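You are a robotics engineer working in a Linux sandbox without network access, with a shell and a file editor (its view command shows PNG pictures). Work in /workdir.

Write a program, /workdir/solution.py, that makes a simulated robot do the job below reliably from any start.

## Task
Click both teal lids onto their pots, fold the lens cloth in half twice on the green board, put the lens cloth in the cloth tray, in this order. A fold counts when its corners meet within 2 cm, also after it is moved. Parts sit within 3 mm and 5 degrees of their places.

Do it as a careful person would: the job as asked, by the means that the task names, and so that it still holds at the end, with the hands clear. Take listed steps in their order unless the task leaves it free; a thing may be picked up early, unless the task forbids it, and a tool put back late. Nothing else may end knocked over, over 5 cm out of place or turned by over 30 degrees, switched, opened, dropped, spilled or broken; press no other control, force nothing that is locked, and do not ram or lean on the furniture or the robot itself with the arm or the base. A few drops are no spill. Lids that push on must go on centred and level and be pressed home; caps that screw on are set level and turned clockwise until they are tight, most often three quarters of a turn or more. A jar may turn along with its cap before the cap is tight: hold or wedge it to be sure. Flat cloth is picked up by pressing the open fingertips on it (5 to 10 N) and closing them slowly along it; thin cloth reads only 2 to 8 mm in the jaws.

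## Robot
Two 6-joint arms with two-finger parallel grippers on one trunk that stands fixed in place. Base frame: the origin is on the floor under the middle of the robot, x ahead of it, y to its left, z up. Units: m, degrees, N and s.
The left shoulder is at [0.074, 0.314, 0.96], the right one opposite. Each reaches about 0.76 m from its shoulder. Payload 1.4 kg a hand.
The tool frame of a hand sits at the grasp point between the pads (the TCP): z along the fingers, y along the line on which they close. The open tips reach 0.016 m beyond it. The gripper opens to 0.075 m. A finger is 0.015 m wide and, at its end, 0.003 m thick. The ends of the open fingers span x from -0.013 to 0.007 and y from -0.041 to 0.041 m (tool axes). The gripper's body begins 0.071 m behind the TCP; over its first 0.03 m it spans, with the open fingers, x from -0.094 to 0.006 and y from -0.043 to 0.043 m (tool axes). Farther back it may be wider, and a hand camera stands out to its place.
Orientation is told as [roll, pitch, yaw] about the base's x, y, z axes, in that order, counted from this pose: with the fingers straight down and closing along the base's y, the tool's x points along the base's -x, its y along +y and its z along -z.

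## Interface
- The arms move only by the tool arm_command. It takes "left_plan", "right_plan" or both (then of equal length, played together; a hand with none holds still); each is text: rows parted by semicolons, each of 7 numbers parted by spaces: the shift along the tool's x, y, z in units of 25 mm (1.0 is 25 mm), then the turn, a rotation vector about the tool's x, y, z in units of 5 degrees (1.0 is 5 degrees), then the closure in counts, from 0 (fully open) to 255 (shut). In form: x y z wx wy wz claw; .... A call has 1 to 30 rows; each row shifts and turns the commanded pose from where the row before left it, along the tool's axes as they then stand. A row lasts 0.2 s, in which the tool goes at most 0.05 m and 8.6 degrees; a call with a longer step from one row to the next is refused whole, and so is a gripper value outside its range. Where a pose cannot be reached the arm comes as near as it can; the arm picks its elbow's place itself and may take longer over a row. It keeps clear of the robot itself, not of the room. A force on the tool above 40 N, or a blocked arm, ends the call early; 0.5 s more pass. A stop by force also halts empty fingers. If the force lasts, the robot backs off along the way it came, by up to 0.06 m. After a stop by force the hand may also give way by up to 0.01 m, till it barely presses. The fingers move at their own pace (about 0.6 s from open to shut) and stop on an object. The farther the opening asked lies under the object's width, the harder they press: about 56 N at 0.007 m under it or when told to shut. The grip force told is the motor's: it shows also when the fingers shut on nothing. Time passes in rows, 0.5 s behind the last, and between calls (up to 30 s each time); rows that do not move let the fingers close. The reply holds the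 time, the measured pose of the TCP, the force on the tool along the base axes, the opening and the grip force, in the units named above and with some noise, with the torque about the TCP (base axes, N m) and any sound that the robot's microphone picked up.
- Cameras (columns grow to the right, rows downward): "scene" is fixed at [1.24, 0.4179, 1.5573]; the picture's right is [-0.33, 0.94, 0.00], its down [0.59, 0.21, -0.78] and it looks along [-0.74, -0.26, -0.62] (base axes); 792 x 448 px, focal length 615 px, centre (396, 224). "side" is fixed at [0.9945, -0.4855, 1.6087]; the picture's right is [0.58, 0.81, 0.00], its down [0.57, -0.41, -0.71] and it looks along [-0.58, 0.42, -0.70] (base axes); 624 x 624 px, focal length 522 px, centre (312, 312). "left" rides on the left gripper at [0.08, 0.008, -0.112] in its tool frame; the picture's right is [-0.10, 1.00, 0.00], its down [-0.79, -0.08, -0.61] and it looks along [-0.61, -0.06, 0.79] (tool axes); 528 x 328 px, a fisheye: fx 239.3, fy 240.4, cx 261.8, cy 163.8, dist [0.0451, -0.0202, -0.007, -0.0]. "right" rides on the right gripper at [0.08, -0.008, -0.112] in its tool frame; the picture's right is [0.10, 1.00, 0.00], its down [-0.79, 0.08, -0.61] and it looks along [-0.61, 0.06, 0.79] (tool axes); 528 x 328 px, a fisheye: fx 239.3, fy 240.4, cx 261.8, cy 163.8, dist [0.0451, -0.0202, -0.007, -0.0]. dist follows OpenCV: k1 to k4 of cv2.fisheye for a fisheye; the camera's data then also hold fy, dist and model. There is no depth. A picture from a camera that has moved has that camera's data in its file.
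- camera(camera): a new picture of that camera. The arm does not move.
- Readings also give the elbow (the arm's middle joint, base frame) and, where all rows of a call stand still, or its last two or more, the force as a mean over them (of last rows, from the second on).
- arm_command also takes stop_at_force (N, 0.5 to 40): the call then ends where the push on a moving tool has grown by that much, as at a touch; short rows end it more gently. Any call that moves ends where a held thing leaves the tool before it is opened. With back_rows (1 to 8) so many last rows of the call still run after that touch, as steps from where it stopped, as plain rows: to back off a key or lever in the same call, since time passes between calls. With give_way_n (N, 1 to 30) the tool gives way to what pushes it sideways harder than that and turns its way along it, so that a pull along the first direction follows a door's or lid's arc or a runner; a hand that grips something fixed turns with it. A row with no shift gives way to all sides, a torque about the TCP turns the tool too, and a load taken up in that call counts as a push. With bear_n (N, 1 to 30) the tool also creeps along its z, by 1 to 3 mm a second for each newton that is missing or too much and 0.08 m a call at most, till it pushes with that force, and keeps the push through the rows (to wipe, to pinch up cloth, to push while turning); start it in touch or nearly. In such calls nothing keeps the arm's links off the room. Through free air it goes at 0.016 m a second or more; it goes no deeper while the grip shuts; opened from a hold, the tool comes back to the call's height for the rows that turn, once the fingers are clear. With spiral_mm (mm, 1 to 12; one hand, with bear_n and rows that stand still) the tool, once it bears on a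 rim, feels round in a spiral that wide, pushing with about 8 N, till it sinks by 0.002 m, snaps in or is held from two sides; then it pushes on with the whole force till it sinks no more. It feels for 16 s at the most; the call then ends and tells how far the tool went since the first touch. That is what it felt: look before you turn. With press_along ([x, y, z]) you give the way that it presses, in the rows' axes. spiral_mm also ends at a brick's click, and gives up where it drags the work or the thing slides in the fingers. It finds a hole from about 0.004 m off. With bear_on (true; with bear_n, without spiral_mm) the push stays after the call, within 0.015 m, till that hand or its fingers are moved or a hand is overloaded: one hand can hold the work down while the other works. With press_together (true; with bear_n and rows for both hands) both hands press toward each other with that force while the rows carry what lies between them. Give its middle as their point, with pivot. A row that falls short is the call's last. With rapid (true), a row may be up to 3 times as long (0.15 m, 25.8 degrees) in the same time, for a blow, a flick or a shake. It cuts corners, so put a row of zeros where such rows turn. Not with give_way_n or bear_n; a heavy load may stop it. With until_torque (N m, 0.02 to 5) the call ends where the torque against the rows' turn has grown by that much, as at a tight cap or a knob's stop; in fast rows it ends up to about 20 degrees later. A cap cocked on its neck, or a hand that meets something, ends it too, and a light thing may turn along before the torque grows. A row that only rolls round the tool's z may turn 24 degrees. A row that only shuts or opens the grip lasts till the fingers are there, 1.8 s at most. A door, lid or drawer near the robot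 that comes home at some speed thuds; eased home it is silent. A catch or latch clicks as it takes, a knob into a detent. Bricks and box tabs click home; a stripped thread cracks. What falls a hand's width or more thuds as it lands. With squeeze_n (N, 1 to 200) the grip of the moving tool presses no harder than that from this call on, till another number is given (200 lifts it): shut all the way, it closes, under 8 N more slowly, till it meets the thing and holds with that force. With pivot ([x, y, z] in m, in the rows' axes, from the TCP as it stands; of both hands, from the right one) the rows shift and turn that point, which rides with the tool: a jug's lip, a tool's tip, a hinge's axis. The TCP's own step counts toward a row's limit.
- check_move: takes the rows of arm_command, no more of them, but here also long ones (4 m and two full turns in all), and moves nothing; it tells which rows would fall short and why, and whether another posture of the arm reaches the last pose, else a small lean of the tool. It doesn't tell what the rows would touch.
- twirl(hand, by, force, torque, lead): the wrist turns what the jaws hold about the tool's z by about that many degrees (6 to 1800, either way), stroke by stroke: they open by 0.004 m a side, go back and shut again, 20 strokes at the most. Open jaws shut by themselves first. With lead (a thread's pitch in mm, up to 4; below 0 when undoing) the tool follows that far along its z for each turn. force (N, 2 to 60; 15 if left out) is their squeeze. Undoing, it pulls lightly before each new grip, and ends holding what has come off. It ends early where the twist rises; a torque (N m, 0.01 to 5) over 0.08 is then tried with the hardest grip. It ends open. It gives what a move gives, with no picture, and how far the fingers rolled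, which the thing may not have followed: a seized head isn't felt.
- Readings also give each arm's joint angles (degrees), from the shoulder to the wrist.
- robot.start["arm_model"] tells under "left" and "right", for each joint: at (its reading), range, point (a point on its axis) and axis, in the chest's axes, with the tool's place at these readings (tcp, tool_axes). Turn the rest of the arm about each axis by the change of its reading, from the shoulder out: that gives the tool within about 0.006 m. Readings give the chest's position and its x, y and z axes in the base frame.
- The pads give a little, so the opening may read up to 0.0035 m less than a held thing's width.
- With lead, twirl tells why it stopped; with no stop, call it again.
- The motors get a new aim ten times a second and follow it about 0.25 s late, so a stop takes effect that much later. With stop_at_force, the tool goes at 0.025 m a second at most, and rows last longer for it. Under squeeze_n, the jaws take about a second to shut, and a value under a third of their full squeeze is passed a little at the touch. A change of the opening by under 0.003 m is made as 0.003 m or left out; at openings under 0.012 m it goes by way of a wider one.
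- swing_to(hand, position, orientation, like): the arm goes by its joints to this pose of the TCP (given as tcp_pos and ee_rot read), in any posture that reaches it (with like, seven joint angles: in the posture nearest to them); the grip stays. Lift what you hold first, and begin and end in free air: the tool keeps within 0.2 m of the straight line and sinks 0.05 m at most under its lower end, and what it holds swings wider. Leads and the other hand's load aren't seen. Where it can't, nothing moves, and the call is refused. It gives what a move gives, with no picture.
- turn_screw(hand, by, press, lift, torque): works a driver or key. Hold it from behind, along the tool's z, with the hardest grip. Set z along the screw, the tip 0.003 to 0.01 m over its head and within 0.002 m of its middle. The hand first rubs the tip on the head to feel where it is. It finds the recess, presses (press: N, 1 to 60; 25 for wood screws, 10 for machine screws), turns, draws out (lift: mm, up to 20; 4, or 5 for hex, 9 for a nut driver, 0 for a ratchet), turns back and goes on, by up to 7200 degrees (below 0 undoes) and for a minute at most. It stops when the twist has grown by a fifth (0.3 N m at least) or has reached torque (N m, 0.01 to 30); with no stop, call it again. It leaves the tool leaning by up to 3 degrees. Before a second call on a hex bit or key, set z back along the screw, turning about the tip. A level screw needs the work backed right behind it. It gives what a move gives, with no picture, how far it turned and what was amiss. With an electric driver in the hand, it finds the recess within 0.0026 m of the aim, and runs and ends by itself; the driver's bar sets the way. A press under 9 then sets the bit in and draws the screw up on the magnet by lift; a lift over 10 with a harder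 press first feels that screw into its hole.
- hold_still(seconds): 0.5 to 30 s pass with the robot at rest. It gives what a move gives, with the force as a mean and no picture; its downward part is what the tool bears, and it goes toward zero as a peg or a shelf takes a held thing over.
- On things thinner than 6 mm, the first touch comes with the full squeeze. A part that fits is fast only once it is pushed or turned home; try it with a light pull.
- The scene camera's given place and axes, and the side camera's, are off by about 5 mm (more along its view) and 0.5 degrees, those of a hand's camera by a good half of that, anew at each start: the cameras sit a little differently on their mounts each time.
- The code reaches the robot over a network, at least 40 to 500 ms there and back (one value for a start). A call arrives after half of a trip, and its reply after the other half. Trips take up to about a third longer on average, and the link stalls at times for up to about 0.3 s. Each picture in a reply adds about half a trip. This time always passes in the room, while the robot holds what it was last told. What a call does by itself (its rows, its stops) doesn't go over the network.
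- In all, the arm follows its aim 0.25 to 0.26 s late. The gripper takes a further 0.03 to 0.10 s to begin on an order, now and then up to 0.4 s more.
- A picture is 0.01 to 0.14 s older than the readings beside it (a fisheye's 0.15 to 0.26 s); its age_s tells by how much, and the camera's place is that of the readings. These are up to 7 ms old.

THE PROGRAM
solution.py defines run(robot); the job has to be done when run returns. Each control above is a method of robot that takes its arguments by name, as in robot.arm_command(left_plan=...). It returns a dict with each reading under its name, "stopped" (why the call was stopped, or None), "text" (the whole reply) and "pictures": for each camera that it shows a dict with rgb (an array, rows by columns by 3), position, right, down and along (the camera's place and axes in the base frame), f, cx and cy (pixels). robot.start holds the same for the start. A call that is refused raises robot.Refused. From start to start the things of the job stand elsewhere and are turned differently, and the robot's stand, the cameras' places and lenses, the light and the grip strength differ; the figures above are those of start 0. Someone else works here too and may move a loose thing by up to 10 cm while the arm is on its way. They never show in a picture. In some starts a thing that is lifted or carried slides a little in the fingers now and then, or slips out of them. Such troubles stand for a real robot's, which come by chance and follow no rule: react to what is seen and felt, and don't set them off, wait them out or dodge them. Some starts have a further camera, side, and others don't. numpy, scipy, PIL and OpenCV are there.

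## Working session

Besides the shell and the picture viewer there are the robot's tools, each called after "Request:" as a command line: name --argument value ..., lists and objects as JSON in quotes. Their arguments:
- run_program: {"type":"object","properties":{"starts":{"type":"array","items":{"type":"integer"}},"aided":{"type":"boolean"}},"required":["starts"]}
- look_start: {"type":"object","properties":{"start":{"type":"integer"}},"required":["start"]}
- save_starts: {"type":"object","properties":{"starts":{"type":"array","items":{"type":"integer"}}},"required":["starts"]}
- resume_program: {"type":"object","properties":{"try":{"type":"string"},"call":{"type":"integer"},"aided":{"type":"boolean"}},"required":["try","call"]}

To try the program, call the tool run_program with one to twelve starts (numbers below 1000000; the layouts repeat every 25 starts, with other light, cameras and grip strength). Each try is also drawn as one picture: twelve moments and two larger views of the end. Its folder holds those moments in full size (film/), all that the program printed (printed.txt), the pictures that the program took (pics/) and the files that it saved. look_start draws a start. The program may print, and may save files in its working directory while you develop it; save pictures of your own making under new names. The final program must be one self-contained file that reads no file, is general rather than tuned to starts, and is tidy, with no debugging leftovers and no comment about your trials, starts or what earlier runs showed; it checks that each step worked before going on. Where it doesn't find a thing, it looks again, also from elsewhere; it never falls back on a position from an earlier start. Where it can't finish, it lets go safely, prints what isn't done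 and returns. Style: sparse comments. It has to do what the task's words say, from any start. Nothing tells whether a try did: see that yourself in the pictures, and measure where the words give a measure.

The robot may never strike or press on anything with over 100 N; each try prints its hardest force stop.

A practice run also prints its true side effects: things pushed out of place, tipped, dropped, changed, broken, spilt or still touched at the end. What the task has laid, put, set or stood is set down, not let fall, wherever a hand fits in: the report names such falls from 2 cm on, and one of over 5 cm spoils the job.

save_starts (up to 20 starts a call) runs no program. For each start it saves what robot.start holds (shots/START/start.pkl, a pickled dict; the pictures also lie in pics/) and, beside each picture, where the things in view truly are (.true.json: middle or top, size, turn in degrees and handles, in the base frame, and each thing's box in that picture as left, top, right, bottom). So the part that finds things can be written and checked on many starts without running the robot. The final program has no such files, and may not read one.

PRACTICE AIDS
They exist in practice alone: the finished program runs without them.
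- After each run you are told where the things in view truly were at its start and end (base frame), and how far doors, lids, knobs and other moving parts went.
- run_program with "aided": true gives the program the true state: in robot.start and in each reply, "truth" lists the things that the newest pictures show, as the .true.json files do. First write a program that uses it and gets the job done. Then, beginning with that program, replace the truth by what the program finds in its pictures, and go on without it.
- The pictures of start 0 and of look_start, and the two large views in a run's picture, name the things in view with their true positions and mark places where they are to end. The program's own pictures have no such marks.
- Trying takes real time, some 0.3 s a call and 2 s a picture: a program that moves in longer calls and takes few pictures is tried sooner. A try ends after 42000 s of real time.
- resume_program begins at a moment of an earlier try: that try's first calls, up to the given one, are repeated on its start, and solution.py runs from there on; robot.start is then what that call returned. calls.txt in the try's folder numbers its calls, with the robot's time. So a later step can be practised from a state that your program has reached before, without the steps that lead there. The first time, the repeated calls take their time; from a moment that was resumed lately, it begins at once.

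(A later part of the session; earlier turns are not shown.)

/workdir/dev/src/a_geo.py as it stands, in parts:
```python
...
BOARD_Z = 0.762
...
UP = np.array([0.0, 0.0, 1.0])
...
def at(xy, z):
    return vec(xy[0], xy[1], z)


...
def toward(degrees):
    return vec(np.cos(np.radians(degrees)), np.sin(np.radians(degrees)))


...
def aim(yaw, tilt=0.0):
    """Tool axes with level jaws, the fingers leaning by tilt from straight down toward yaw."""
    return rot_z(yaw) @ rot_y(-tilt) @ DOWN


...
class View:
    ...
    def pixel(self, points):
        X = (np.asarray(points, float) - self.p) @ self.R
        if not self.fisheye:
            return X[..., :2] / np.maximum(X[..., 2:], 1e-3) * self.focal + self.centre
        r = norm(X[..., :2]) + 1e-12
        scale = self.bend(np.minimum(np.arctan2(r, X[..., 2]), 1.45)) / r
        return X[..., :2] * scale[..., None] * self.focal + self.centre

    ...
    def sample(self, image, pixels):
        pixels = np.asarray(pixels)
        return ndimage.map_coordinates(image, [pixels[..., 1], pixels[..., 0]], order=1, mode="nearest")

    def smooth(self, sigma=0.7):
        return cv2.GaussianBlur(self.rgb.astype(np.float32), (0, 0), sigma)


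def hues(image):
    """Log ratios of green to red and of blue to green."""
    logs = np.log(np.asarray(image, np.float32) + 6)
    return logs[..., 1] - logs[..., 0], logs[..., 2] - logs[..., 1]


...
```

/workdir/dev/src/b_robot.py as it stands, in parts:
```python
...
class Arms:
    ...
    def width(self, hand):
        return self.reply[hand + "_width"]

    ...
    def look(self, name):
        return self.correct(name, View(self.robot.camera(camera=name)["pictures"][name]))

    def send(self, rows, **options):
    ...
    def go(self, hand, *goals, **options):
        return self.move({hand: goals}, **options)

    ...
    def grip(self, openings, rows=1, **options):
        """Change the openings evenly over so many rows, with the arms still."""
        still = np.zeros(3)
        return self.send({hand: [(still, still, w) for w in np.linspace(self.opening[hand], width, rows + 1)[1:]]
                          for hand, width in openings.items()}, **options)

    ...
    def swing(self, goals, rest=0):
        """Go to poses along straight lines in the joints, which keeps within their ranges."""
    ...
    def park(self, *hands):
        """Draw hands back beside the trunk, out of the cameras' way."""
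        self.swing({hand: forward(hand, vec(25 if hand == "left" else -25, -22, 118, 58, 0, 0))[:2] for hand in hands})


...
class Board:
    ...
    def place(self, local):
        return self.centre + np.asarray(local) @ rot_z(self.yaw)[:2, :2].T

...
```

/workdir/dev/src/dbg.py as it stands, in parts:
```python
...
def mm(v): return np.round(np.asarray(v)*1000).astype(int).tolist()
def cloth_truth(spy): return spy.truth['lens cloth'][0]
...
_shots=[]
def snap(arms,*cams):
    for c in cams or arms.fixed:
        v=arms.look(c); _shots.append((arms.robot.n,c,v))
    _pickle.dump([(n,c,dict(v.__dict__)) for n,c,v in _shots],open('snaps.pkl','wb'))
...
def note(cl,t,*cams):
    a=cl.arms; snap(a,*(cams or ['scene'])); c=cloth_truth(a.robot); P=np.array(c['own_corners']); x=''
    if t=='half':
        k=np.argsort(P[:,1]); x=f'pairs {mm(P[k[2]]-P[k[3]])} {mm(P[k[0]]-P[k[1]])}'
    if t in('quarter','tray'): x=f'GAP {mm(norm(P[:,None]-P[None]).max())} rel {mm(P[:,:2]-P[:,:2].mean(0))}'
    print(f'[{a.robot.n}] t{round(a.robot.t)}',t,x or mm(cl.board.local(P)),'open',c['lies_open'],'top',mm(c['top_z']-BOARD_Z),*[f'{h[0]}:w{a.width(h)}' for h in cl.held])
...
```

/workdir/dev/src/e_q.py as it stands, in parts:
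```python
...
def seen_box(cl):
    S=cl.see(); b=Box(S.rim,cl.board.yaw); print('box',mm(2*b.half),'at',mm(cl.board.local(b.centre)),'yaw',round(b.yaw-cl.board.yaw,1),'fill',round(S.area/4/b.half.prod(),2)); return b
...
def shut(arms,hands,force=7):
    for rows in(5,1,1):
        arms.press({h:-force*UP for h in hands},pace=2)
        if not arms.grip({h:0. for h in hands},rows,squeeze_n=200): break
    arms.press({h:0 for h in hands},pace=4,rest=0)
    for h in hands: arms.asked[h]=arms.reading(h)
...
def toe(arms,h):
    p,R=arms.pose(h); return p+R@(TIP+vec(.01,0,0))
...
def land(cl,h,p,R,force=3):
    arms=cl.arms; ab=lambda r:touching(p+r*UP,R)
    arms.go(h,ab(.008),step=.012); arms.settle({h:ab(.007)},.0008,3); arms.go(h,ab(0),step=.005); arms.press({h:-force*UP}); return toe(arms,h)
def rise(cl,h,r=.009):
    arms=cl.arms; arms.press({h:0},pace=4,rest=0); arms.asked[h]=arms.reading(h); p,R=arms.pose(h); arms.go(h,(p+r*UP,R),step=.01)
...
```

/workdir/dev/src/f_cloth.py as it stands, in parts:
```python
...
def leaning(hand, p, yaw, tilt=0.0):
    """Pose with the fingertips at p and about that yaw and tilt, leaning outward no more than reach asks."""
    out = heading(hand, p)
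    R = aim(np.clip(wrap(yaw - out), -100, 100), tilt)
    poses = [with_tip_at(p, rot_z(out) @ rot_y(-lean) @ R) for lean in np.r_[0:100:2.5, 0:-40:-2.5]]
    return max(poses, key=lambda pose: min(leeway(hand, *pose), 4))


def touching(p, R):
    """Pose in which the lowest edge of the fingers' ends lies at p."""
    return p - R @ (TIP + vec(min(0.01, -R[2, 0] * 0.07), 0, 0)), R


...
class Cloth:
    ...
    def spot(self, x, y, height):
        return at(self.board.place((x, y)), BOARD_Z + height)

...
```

View /workdir/dev/s1.png

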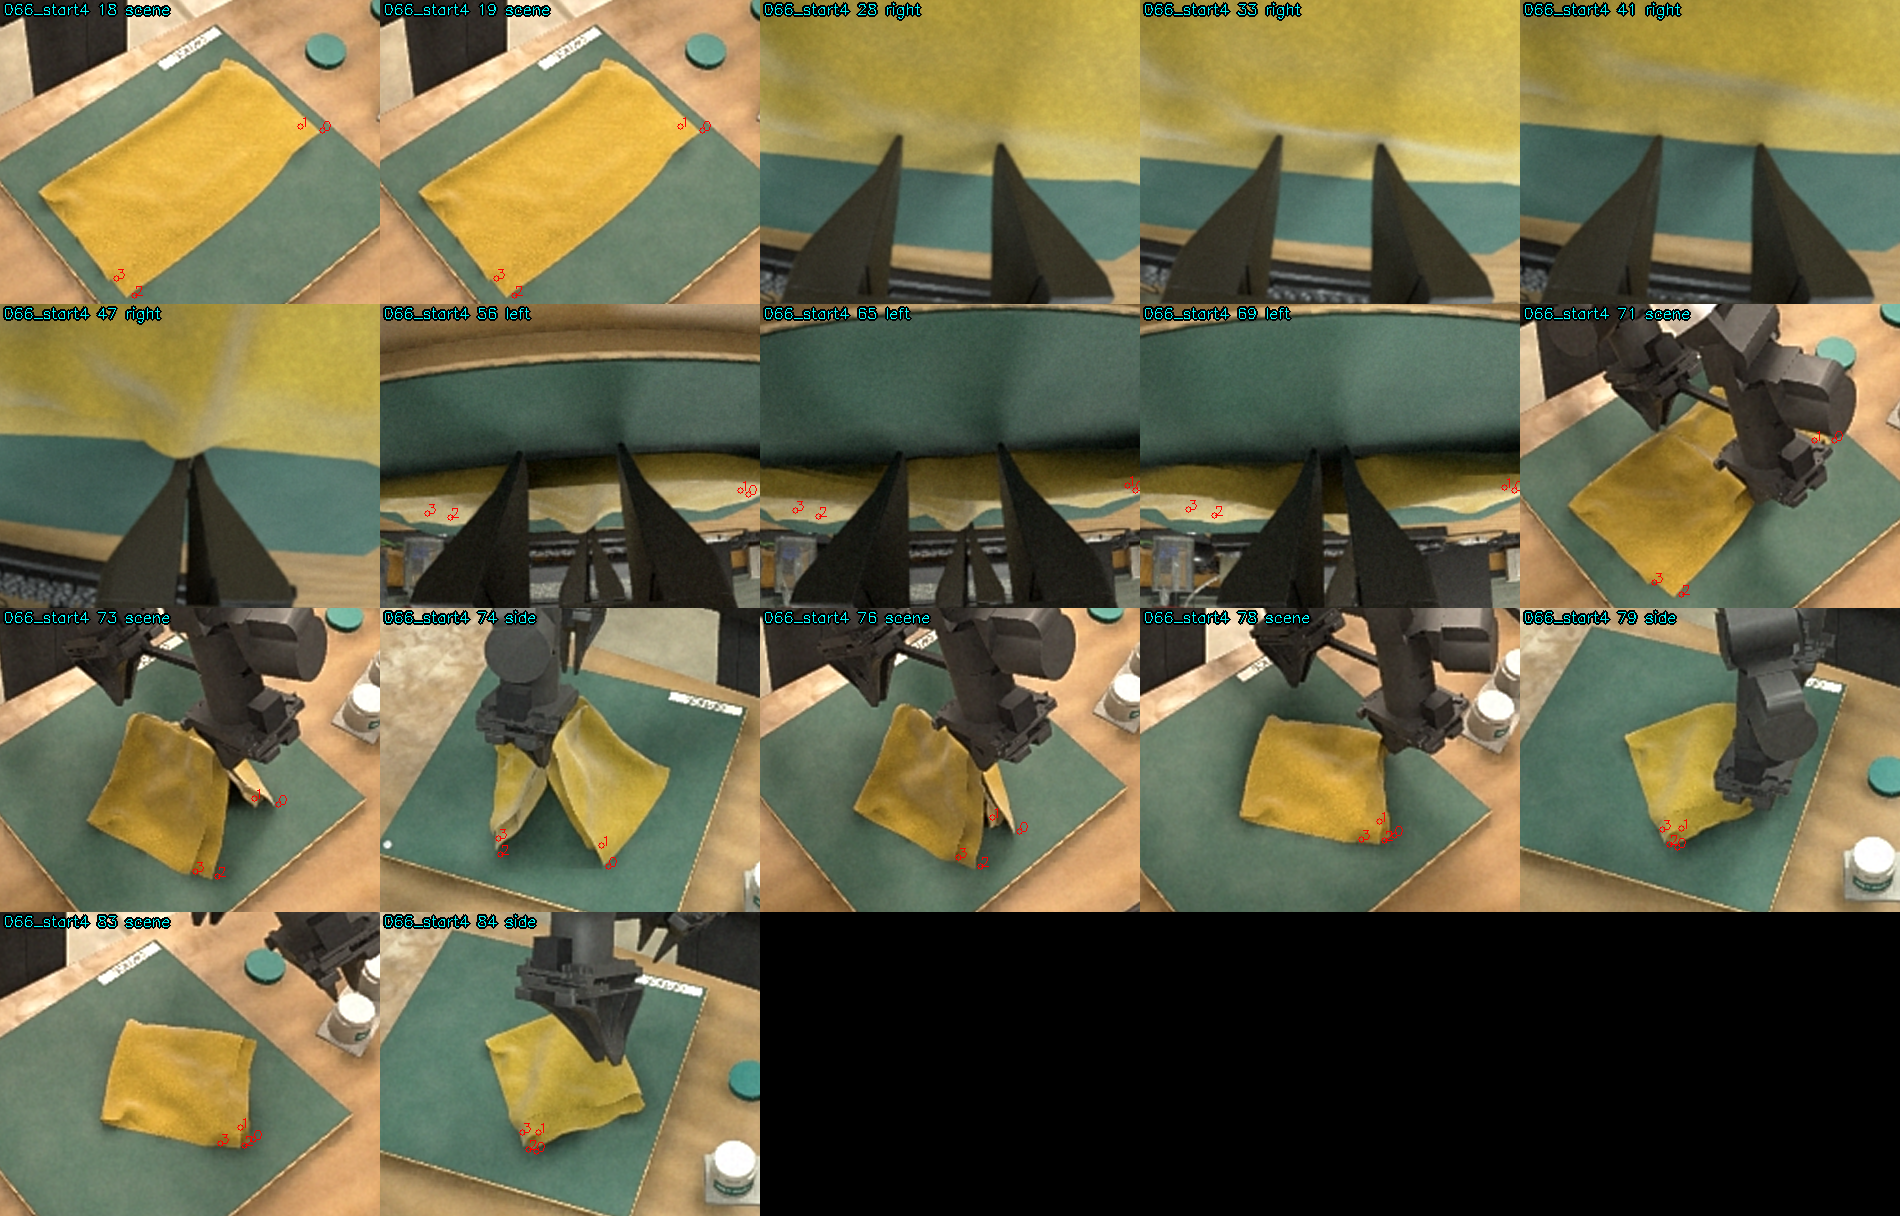

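```bash
cd /workdir/dev; cat >> src/e_q.py <<'EOF'
def corners(cl,t,b=None):
    c=np.array(cloth_truth(cl.arms.robot)['own_corners']); print(t,mm(c-c.mean(0)),'z',mm(c[:,2].mean()-BOARD_Z))
def tent(cl,b,P,end=(.03,.1),H=.2,tilt=22,turn=0,way=90,low=.012,run=.26,pics=1):
    arms=cl.arms; h='right'; D=at(toward(b.yaw+turn+way),0); G=cl.spot(*end,0); P=at(P,BOARD_Z); L=lambda p,t=turn:leaning(h,p,b.yaw+t,tilt)
    arms.go(h,L(P+.04*UP,0),step=.015,rest=1); snap(arms,'scene'); X=at(toward(b.yaw),0)
    arms.go(h,L(P+.11*UP-.02*X,0),L(P+.21*UP-.05*X,0),L(G-run*D+(H+.01)*UP),L(G-run*D+H*UP),step=.03,rest=3); snap(arms,'scene','side'); corners(cl,'hang')
    for ts in((.25,.5),(.75,1)): arms.go(h,*[L(G-run*(1-t)*D+UP*(H+(low-H)*t)) for t in ts],step=.03,rest=1); snap(arms,'scene')
    note(cl,'quarter'); arms.grip({h:.018},3); arms.go(h,L(G+.03*D+.025*UP),L(G+.03*D+.09*UP),step=.025); arms.park(h); note(cl,'quarter','scene','side'); seen_box(cl)
EOF
./x 'b=true_box(cl); P=under(cl,b); tent(cl,b,P)'
```

```text
built
```

Request:
resume_program --try "041_start4" --call 80 --aided true

```text
start 4: the program ran to its end; ended at 207 s after 45 calls; force stops 0; side effects: none; picture: runs/067_start4/film.png
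truly, at the start (base frame, m): lens pad holder middle [0.509, 0.213, 0.774], turned 112.0 degrees; teal lid middle [0.382, 0.276, 0.756], turned -100.0 degrees; teal lid middle [0.393, 0.153, 0.756], turned -74.0 degrees; lens cloth middle [0.418, -0.41, 0.772], its own corners [[0.516, -0.393, 0.751], [0.463, -0.47, 0.752], [0.437, -0.455, 0.792], [0.312, -0.302, 0.751]], 30% lying open; green board top [0.468, -0.102, 0.762], turned -84.0 degrees; cloth tray top [0.385, 0.45, 0.754], turned -92.0 degrees; cloth tray middle [0.385, 0.45, 0.76], turned -92.0 degrees; green board middle [0.468, -0.102, 0.756], turned -84.0 degrees; memory chip middle [0.604, 0.594, 0.757], turned -90.0 degrees; microchip middle [0.604, 0.646, 0.757], turned -90.0 degrees
truly, at the end (base frame, m): lens pad holder middle [0.509, 0.213, 0.774], turned 112.0 degrees; teal lid middle [0.382, 0.276, 0.756], turned -100.0 degrees; teal lid middle [0.393, 0.153, 0.756], turned -74.0 degrees; lens cloth middle [0.416, -0.112, 0.764], its own corners [[0.482, 0.045, 0.763], [0.475, 0.052, 0.763], [0.498, -0.264, 0.763], [0.499, -0.261, 0.764]], 50% lying open; green board top [0.468, -0.102, 0.762], turned -84.0 degrees; cloth tray top [0.385, 0.45, 0.754], turned -92.0 degrees; cloth tray middle [0.385, 0.45, 0.76], turned -92.0 degrees; antistatic bag middle [0.33, -0.66, 0.761], turned -100.0 degrees; relay middle [0.599, -0.396, 0.765], turned -82.0 degrees; antistatic bag middle [0.5, -0.635, 0.77], turned -78.0 degrees; terminal block middle [0.607, -0.438, 0.76], turned -82.0 degrees; capacitor middle [0.614, -0.479, 0.77], turned -82.0 degrees; open parts tray middle [0.625, -0.435, 0.767], turned -82.0 degrees; relay middle [0.635, -0.391, 0.765], turned -82.0 degrees; green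 board middle [0.468, -0.102, 0.756], turned -84.0 degrees; terminal block middle [0.639, -0.433, 0.76], turned -82.0 degrees
top [-12, -1, 2] edge 11 (5, 12)(8, 15) strip [0, 1, 2] edge 2 [27] shut [0, 2, 3] 0.0
hang [[-4, 147, 0], [-15, 161, 0], [8, -155, 0], [9, -152, 1]] z 1
[38] t199 quarter GAP 317 rel [[-5, 149], [-14, 160], [9, -156], [10, -153]] open 0.5 top 18
[43] t206 quarter GAP 317 rel [[-7, 152], [-14, 159], [9, -157], [10, -154]] open 0.5 top 18
box [172, 323] at [-58, -4] yaw -1.3 fill 0.96
```

```bash
cd /workdir/dev; rm -f s1.png; PX=260 python3 z.py 067 5 380 0.45
```

```text
(no output)
```

View /workdir/dev/s1.png

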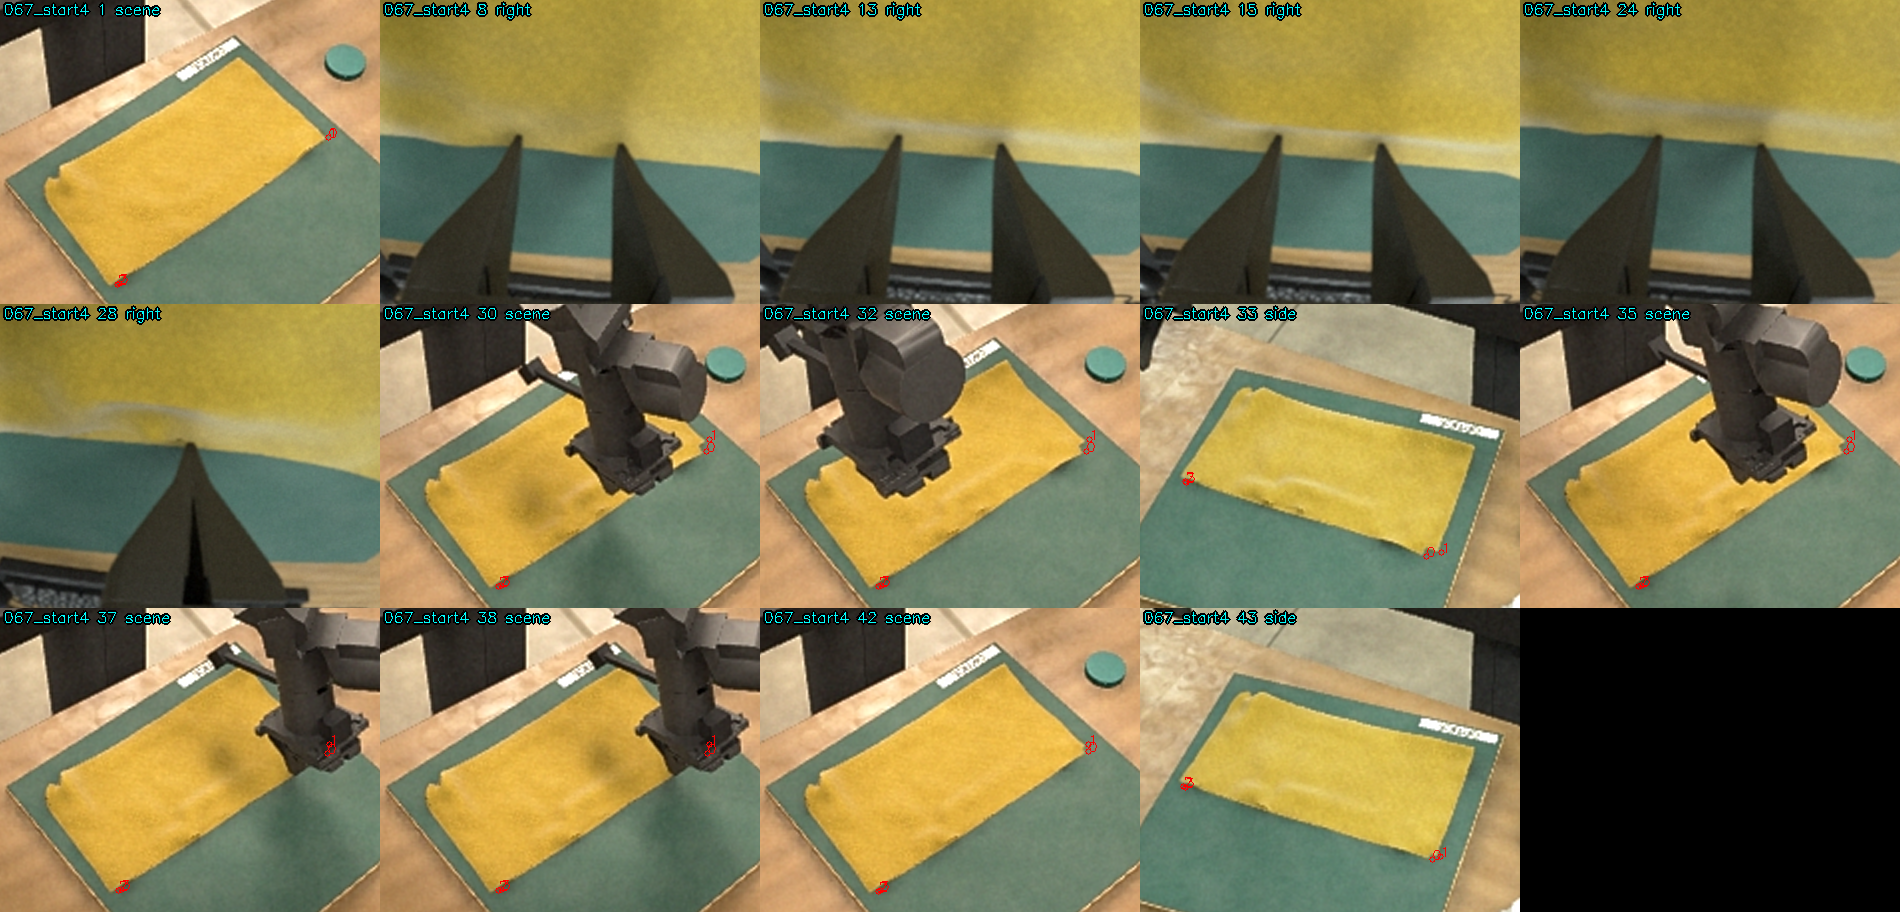

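```bash
cd /workdir/dev; ./x 'b=true_box(cl); P=under(cl,b,strip=.014,inset=.006); tent(cl,b,P)'
```

```text
built
```

Request:
resume_program --try "041_start4" --call 80 --aided true

```text
start 4: the program ran to its end; ended at 206 s after 50 calls; force stops 0; side effects: none; picture: runs/068_start4/film.png
truly, at the start (base frame, m): lens pad holder middle [0.509, 0.213, 0.774], turned 112.0 degrees; teal lid middle [0.382, 0.276, 0.756], turned -100.0 degrees; teal lid middle [0.393, 0.153, 0.756], turned -74.0 degrees; lens cloth middle [0.418, -0.41, 0.772], its own corners [[0.516, -0.393, 0.751], [0.463, -0.47, 0.752], [0.437, -0.455, 0.792], [0.312, -0.302, 0.751]], 30% lying open; green board top [0.468, -0.102, 0.762], turned -84.0 degrees; cloth tray top [0.385, 0.45, 0.754], turned -92.0 degrees; cloth tray middle [0.385, 0.45, 0.76], turned -92.0 degrees; green board middle [0.468, -0.102, 0.756], turned -84.0 degrees; memory chip middle [0.604, 0.594, 0.757], turned -90.0 degrees; microchip middle [0.604, 0.646, 0.757], turned -90.0 degrees
truly, at the end (base frame, m): lens pad holder middle [0.509, 0.213, 0.774], turned 112.0 degrees; teal lid middle [0.382, 0.276, 0.756], turned -100.0 degrees; teal lid middle [0.393, 0.153, 0.756], turned -74.0 degrees; lens cloth middle [0.459, -0.083, 0.773], its own corners [[0.552, -0.079, 0.766], [0.516, -0.09, 0.78], [0.545, -0.123, 0.763], [0.524, -0.124, 0.771]], 24% lying open; green board top [0.468, -0.102, 0.762], turned -84.0 degrees; cloth tray top [0.385, 0.45, 0.754], turned -92.0 degrees; cloth tray middle [0.385, 0.45, 0.76], turned -92.0 degrees; antistatic bag middle [0.33, -0.66, 0.761], turned -100.0 degrees; relay middle [0.599, -0.396, 0.765], turned -82.0 degrees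; antistatic bag middle [0.5, -0.635, 0.77], turned -78.0 degrees; terminal block middle [0.607, -0.438, 0.76], turned -82.0 degrees; capacitor middle [0.614, -0.479, 0.77], turned -82.0 degrees; open parts tray middle [0.625, -0.435, 0.767], turned -82.0 degrees; green board middle [0.468, -0.102, 0.756], turned -84.0 degrees; relay middle [0.635, -0.391, 0.765], turned -82.0 degrees; terminal block middle [0.639, -0.433, 0.76], turned -82.0 degrees
top [-12, 0, 2] edge 9 (5, 13)(10, 17)(16, 24) strip [1, 1, 1] edge 4 [32] shut [0, 0, 2] 0.002
hang [[-6, -8, 1], [-23, 1, 0], [23, 17, -16], [7, -10, 16]] z 80
[43] t198 quarter GAP 60 rel [[17, 31], [-15, 14], [10, -24], [-11, -22]] open 0.24 top 41
[48] t205 quarter GAP 53 rel [[18, 25], [-18, 14], [11, -19], [-10, -20]] open 0.24 top 37
box [163, 175] at [-9, 17] yaw 28.7 fill 0.89
```

```bash
cd /workdir/dev; rm -f s1.png; LAST=12 PX=260 python3 z.py 068 4 400 0.42
```

```text
(no output)
```

View /workdir/dev/s1.png

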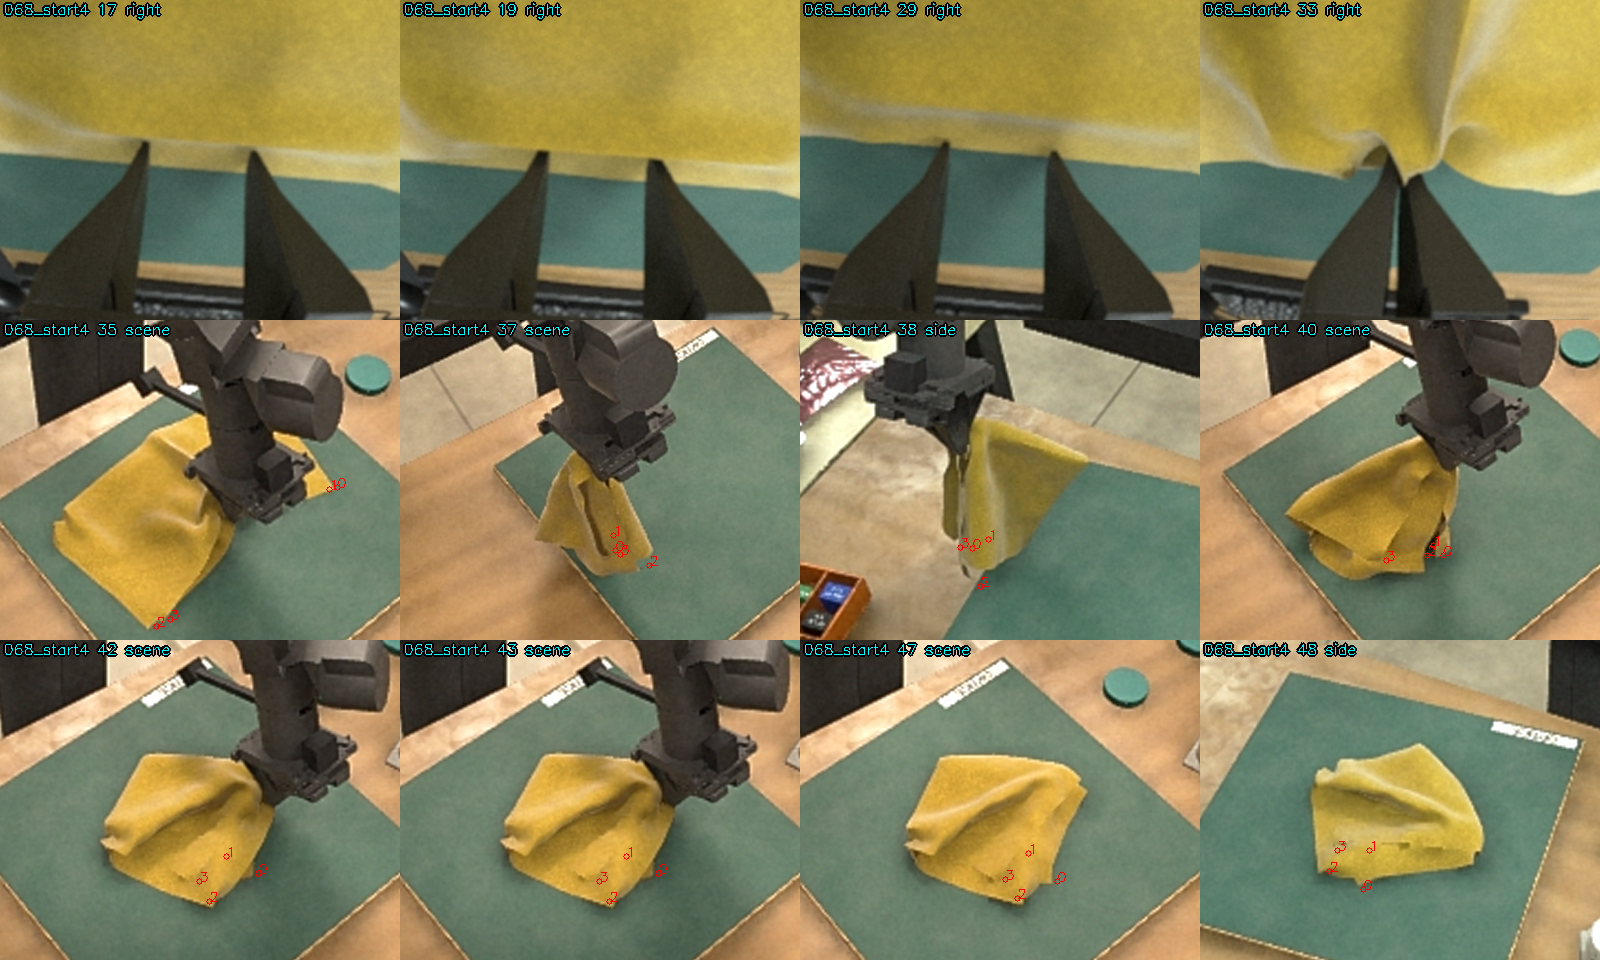

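```bash
cd /workdir/dev; cat >> src/e_q.py <<'EOF'
def edge_line(cl,h,out,pics=True,drop=0):
    arms=cl.arms; v=arms.look(h); pics and _shots.append((arms.robot.n,h,v)); O=at(toward(out),0); A=at(toward(out+90),0); t=np.arange(-.02,.035,.00025); s=np.r_[-.06:-.034:.004,-.012:.0121:.004,.036:.061:.004]
    level=hues(v.smooth(.6))[0]; g=v.sample(level,v.pixel(toe(arms,h)-drop*UP+s[:,None,None]*A+t[:,None]*O))
    lo,hi=np.median(g[:,:12]),np.median(g[:,-12:]); e=t[np.cumsum(g-(lo+hi)/2,1).argmin(1)]; k=np.median([(e[j]-e[i])/(s[j]-s[i]) for i in range(len(s)) for j in range(i+3,len(s))])
    return np.median((e-k*s)[np.abs(s)<.02]),-np.degrees(k)
def stair(cl,b,drag=.01,x=-.02,tilt=22,w=.06):
    arms=cl.arms; h='right'; R=aim(b.yaw,tilt); X=at(toward(b.yaw),0); E=at(b.place((x,0)),BOARD_Z+.005); z=np.zeros(3)
    arms.swing({h:(*touching(E+.09*UP,R),w)}); arms.go(h,touching(E+.02*UP,R)); T=land(cl,h,E,R); sent=moved=0
    for _ in range(8):
        s=np.clip(drag-moved,.002,.005); arms.send({h:[(arms.asked[h][1].T@(-X*s/2),z,w)]*2}); sent+=s; moved=(T-toe(arms,h))@X
        if moved>drag-.001: break
    arms.send({h:[(arms.asked[h][1].T@(X*(sent-moved)*.4),z,w)]*2}); rise(cl,h,.015); snap(arms,'scene'); print('dragged',mm(moved),end=' '); corners(cl,'')
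def strip(cl,b,inset=.0035,tilt=22,w=.04,off=0):
    arms=cl.arms; h='right'; yaw=b.yaw; X=at(toward(yaw),0); G=at(b.place((.079-.008,off)),BOARD_Z+.005); arms.go(h,(*touching(G+.012*UP,aim(yaw,tilt)),w))
    for i in range(4):
        T=land(cl,h,G,aim(yaw,tilt)); e,k=edge_line(cl,h,yaw,drop=0 if i else .0015); print(f'e{e*1000:.1f} k{k:.1f} z{mm(T[2]-BOARD_Z)}',end=' ')
        if i and abs(e-inset)<.0012 and abs(k)<2.5: break
        rise(cl,h,.007); G=T+X*(e-inset); yaw+=k
    shut(arms,[h]); print(f'[{arms.robot.n}] shut',mm(toe(arms,h)-T),arms.width(h)); snap(arms,h); corners(cl,'held'); return toe(arms,h)
EOF
./x 'b=true_box(cl); stair(cl,b); P=strip(cl,b); tent(cl,b,P)'
```

```text
built
```

Request:
resume_program --try "041_start4" --call 80 --aided true

```text
start 4: the program ran to its end; ended at 237 s after 74 calls; force stops 0; side effects: none; picture: runs/069_start4/film.png
truly, at the start (base frame, m): lens pad holder middle [0.509, 0.213, 0.774], turned 112.0 degrees; teal lid middle [0.382, 0.276, 0.756], turned -100.0 degrees; teal lid middle [0.393, 0.153, 0.756], turned -74.0 degrees; lens cloth middle [0.418, -0.41, 0.772], its own corners [[0.516, -0.393, 0.751], [0.463, -0.47, 0.752], [0.437, -0.455, 0.792], [0.312, -0.302, 0.751]], 30% lying open; green board top [0.468, -0.102, 0.762], turned -84.0 degrees; cloth tray top [0.385, 0.45, 0.754], turned -92.0 degrees; cloth tray middle [0.385, 0.45, 0.76], turned -92.0 degrees; green board middle [0.468, -0.102, 0.756], turned -84.0 degrees; memory chip middle [0.604, 0.594, 0.757], turned -90.0 degrees; microchip middle [0.604, 0.646, 0.757], turned -90.0 degrees
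truly, at the end (base frame, m): lens pad holder middle [0.509, 0.213, 0.774], turned 112.0 degrees; teal lid middle [0.382, 0.276, 0.756], turned -100.0 degrees; teal lid middle [0.393, 0.153, 0.756], turned -74.0 degrees; lens cloth middle [0.469, -0.119, 0.775], its own corners [[0.547, -0.135, 0.776], [0.494, -0.023, 0.763], [0.497, -0.264, 0.763], [0.532, -0.141, 0.783]], 27% lying open; green board top [0.468, -0.102, 0.762], turned -84.0 degrees; cloth tray top [0.385, 0.45, 0.754], turned -92.0 degrees; cloth tray middle [0.385, 0.45, 0.76], turned -92.0 degrees; antistatic bag middle [0.33, -0.66, 0.761], turned -100.0 degrees; relay middle [0.599, -0.396, 0.765], turned -82.0 degrees; antistatic bag middle [0.5, -0.635, 0.77], turned -78.0 degrees; terminal block middle [0.607, -0.438, 0.76], turned -82.0 degrees; capacitor middle [0.614, -0.479, 0.77], turned -82.0 degrees; open parts tray middle [0.625, -0.435, 0.767], turned -82.0 degrees; relay middle [0.635, -0.391, 0.765], turned -82.0 degrees; green board middle [0.468, -0.102, 0.756], turned -84.0 degrees; terminal block middle [0.639, -0.433, 0.76], turned -82.0 degrees
dragged 10  [[-13, 153, 0], [-10, 158, -1], [13, -158, -1], [11, -153, 1]] z 2
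e7.1 k-0.9 z6 e2.0 k-0.3 z6 e5.0 k0.3 z6 e6.0 k-0.3 z7 [56] shut [-2, -3, 2] 0.0017
held [[-7, 139, 0], [-15, 157, 0], [8, -160, 0], [13, -137, 0]] z 1
hang [[15, -90, 40], [-18, 201, -37], [-15, -38, -37], [18, -73, 34]] z 38
[67] t224 quarter GAP 241 rel [[30, 8], [-23, 116], [-20, -125], [15, 2]] open 0.26 top 52
[72] t236 quarter GAP 241 rel [[30, 6], [-23, 118], [-20, -123], [15, 0]] open 0.27 top 49
box [145, 269] at [-7, -30] yaw -23.5 fill 0.75
```

```bash
cd /workdir/dev; rm -f s1.png; LAST=12 PX=260 python3 z.py 069 4 400 0.42
```

```text
(no output)
```

View /workdir/dev/s1.png

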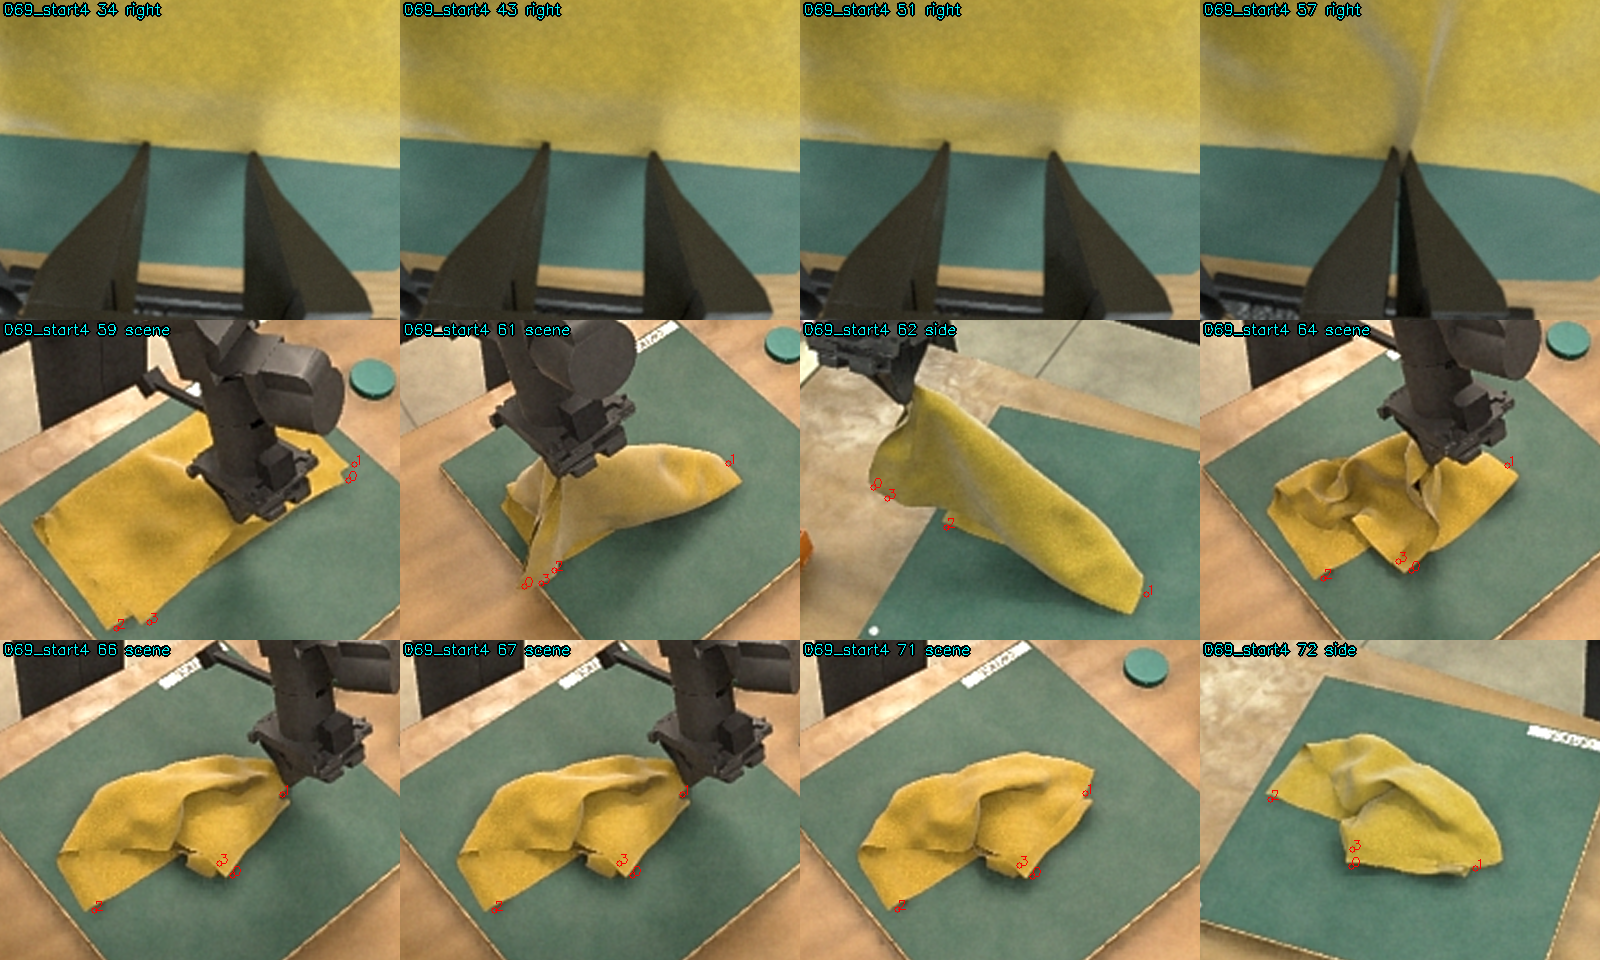

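```bash
cd /workdir/dev; cat >> src/e_q.py <<'EOF'
def at_crease(cl,b,h='right',inset=.004,tilt=10,w=.045,off=0,force=8):
    arms=cl.arms; R=aim(b.yaw,tilt); X=at(toward(b.yaw),0); E=at(b.place((-.079,off)),BOARD_Z+.005)
    arms.swing({h:(*touching(E+.09*UP,R),w)}); arms.go(h,touching(E+.012*X+.025*UP,R)); T=land(cl,h,E+.012*X,R); e,k=edge_line(cl,h,b.yaw+180); print('crease',mm(T-E),mm(e),round(k),end=' ')
    if abs(e-inset)>.002: rise(cl,h,.012); T=land(cl,h,T-X*(e-inset),R); print(mm(edge_line(cl,h,b.yaw+180)[0]),end=' ')
    shut(arms,[h],force); print(f'[{arms.robot.n}] shut',mm(toe(arms,h)-T),arms.width(h)); snap(arms,h,'side'); corners(cl,'held'); return toe(arms,h)
def tent_c(cl,b,P,h='right',end=(-.1,.1),H=.2,tilt=10,pitch=0,low=.012,run=.26,back=0):
    arms=cl.arms; D=at(toward(b.yaw+90),0); G=cl.spot(*end,0); P=at(P,BOARD_Z); L=lambda p,t=pitch:leaning(h,p,b.yaw,tilt+t); X=at(toward(b.yaw),0)
    arms.go(h,L(P+.05*UP-back*X,0),step=.015,rest=1); snap(arms,'scene'); arms.go(h,L(P+.11*UP+(.02-back)*X,0),step=.02,rest=1); snap(arms,'scene')
    arms.go(h,L(P+.21*UP+(.04-back)*X),step=.025,rest=2); snap(arms,'scene'); arms.go(h,L(G-run*D+(H+.01)*UP),L(G-run*D+H*UP),step=.03,rest=3); snap(arms,'scene','side'); corners(cl,'hang')
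    for ts in((.25,.5),(.75,1)): arms.go(h,*[L(G-run*(1-t)*D+UP*(H+(low-H)*t)) for t in ts],step=.03,rest=1); snap(arms,'scene')
    note(cl,'quarter'); arms.grip({h:.018},3); arms.go(h,L(G+.03*D+.025*UP),L(G+.03*D+.09*UP),step=.025); arms.park(h); note(cl,'quarter','scene','side'); seen_box(cl)
EOF
./x 'b=true_box(cl); P=at_crease(cl,b); tent_c(cl,b,P)'
```

```text
built
```

Request:
resume_program --try "041_start4" --call 80 --aided true

```text
start 4: the program ran to its end; ended at 202 s after 46 calls; force stops 0; side effects: none; picture: runs/070_start4/film.png
truly, at the start (base frame, m): lens pad holder middle [0.509, 0.213, 0.774], turned 112.0 degrees; teal lid middle [0.382, 0.276, 0.756], turned -100.0 degrees; teal lid middle [0.393, 0.153, 0.756], turned -74.0 degrees; lens cloth middle [0.418, -0.41, 0.772], its own corners [[0.516, -0.393, 0.751], [0.463, -0.47, 0.752], [0.437, -0.455, 0.792], [0.312, -0.302, 0.751]], 30% lying open; green board top [0.468, -0.102, 0.762], turned -84.0 degrees; cloth tray top [0.385, 0.45, 0.754], turned -92.0 degrees; cloth tray middle [0.385, 0.45, 0.76], turned -92.0 degrees; green board middle [0.468, -0.102, 0.756], turned -84.0 degrees; memory chip middle [0.604, 0.594, 0.757], turned -90.0 degrees; microchip middle [0.604, 0.646, 0.757], turned -90.0 degrees
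truly, at the end (base frame, m): lens pad holder middle [0.509, 0.213, 0.774], turned 112.0 degrees; teal lid middle [0.382, 0.276, 0.756], turned -100.0 degrees; teal lid middle [0.393, 0.153, 0.756], turned -74.0 degrees; lens cloth middle [0.409, -0.102, 0.769], its own corners [[0.468, -0.189, 0.766], [0.451, -0.2, 0.763], [0.449, -0.203, 0.763], [0.419, -0.195, 0.763]], 27% lying open; green board top [0.468, -0.102, 0.762], turned -84.0 degrees; cloth tray top [0.385, 0.45, 0.754], turned -92.0 degrees; cloth tray middle [0.385, 0.45, 0.76], turned -92.0 degrees; antistatic bag middle [0.33, -0.66, 0.761], turned -100.0 degrees; relay middle [0.599, -0.396, 0.765], turned -82.0 degrees; antistatic bag middle [0.5, -0.635, 0.77], turned -78.0 degrees; terminal block middle [0.607, -0.438, 0.76], turned -82.0 degrees; capacitor middle [0.614, -0.479, 0.77], turned -82.0 degrees; open parts tray middle [0.625, -0.435, 0.767], turned -82.0 degrees; relay middle [0.635, -0.391, 0.765], turned -82.0 degrees; green board middle [0.468, -0.102, 0.756], turned -84.0 degrees; terminal block middle [0.639, -0.433, 0.76], turned -82.0 degrees
crease [12, 1, 1] 14 0 1 [23] shut [0, 0, 0] 0.0024
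held [[-12, 154, 0], [-10, 155, -1], [12, -156, -1], [8, -154, 0]] z 2
hang [[17, -6, 6], [1, -2, -6], [2, -4, -8], [-21, 11, 10]] z 11
[39] t195 quarter GAP 49 rel [[21, 8], [4, -3], [2, -6], [-28, 2]] open 0.26 top 24
[44] t202 quarter GAP 49 rel [[21, 8], [4, -3], [2, -6], [-28, 2]] open 0.27 top 23
box [188, 163] at [-66, 4] yaw -29.6 fill 0.91
```

```bash
cd /workdir/dev; rm -f s1.png; LAST=12 PX=260 python3 z.py 070 4 400 0.45
```

```text
(no output)
```

View /workdir/dev/s1.png

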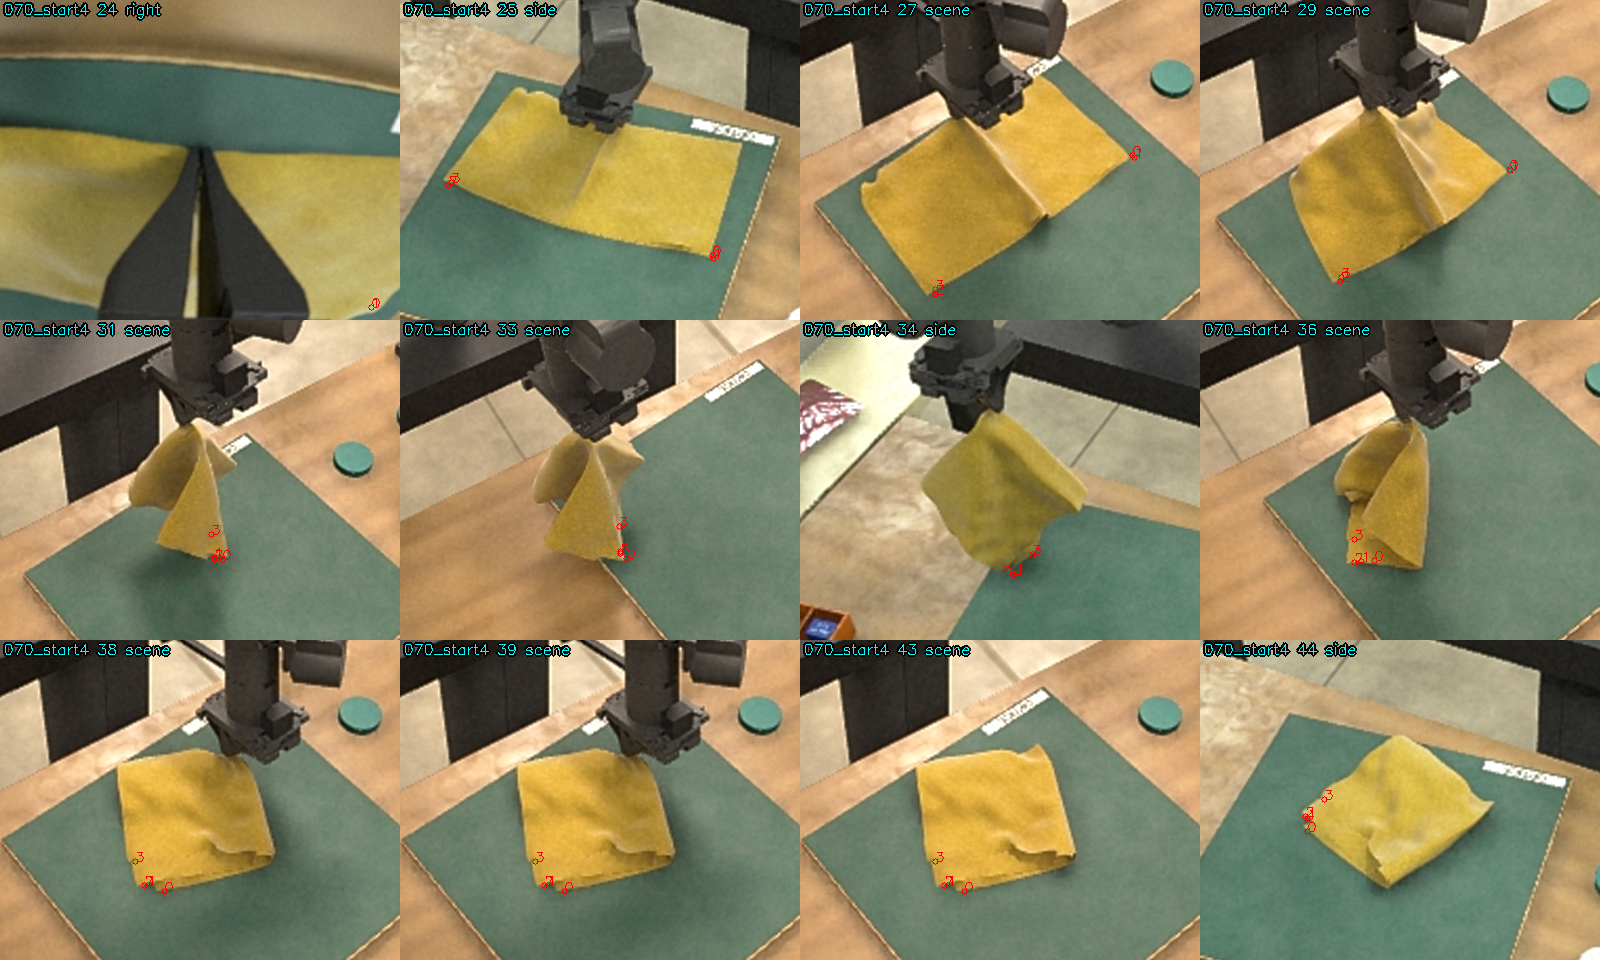

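```bash
cd /workdir/dev; cat >> src/e_q.py <<'EOF'
def diamond(cl,b,P,h='right',end=(-.05,.13),H=.245,tilt=30,pitch=45,low=.012,run=.31,pull=0,shake=0,pics=1):
    arms=cl.arms; D=at(toward(b.yaw+90),0); G=cl.spot(*end,0); P=at(P,BOARD_Z); L=lambda p,t=pitch:leaning(h,p,b.yaw,tilt-t); X=at(toward(b.yaw),0); S=lambda *c:pics and snap(arms,*c)
    up=lambda z:L(P+z*UP+X*(1-pull)*(.16-np.sqrt(.16**2-min(z,.113)**2)),pitch/45*np.degrees(np.arcsin(min(z,.113)/.16)))
    arms.go(h,up(.03),up(.07),up(.11),step=.015,rest=1); S('scene'); arms.go(h,up(.16),step=.02,rest=1); S('scene')
    arms.go(h,up(H+.01),step=.025,rest=3); S('scene','side'); corners(cl,'up'); top=G-run*D+H*UP
    arms.go(h,L(top+.01*UP),*[L(top+UP*z) for z in(.05,.01)*shake],L(top),step=.03,rest=3); snap(arms,'scene','side'); corners(cl,'hang')
    for ts in((.25,.5),(.75,1)): arms.go(h,*[L(G-run*(1-t)*D+UP*(H+(low-H)*t)) for t in ts],step=.03,rest=1); S('scene')
    arms.grip({h:.018},3); arms.go(h,L(G+.03*D+.025*UP),L(G+.03*D+.09*UP),step=.025); arms.park(h); note(cl,'quarter','scene','side'); seen_box(cl)
EOF
./x 'b=true_box(cl); P=at_crease(cl,b,tilt=25); diamond(cl,b,P,tilt=25)'
```

```text
built
```

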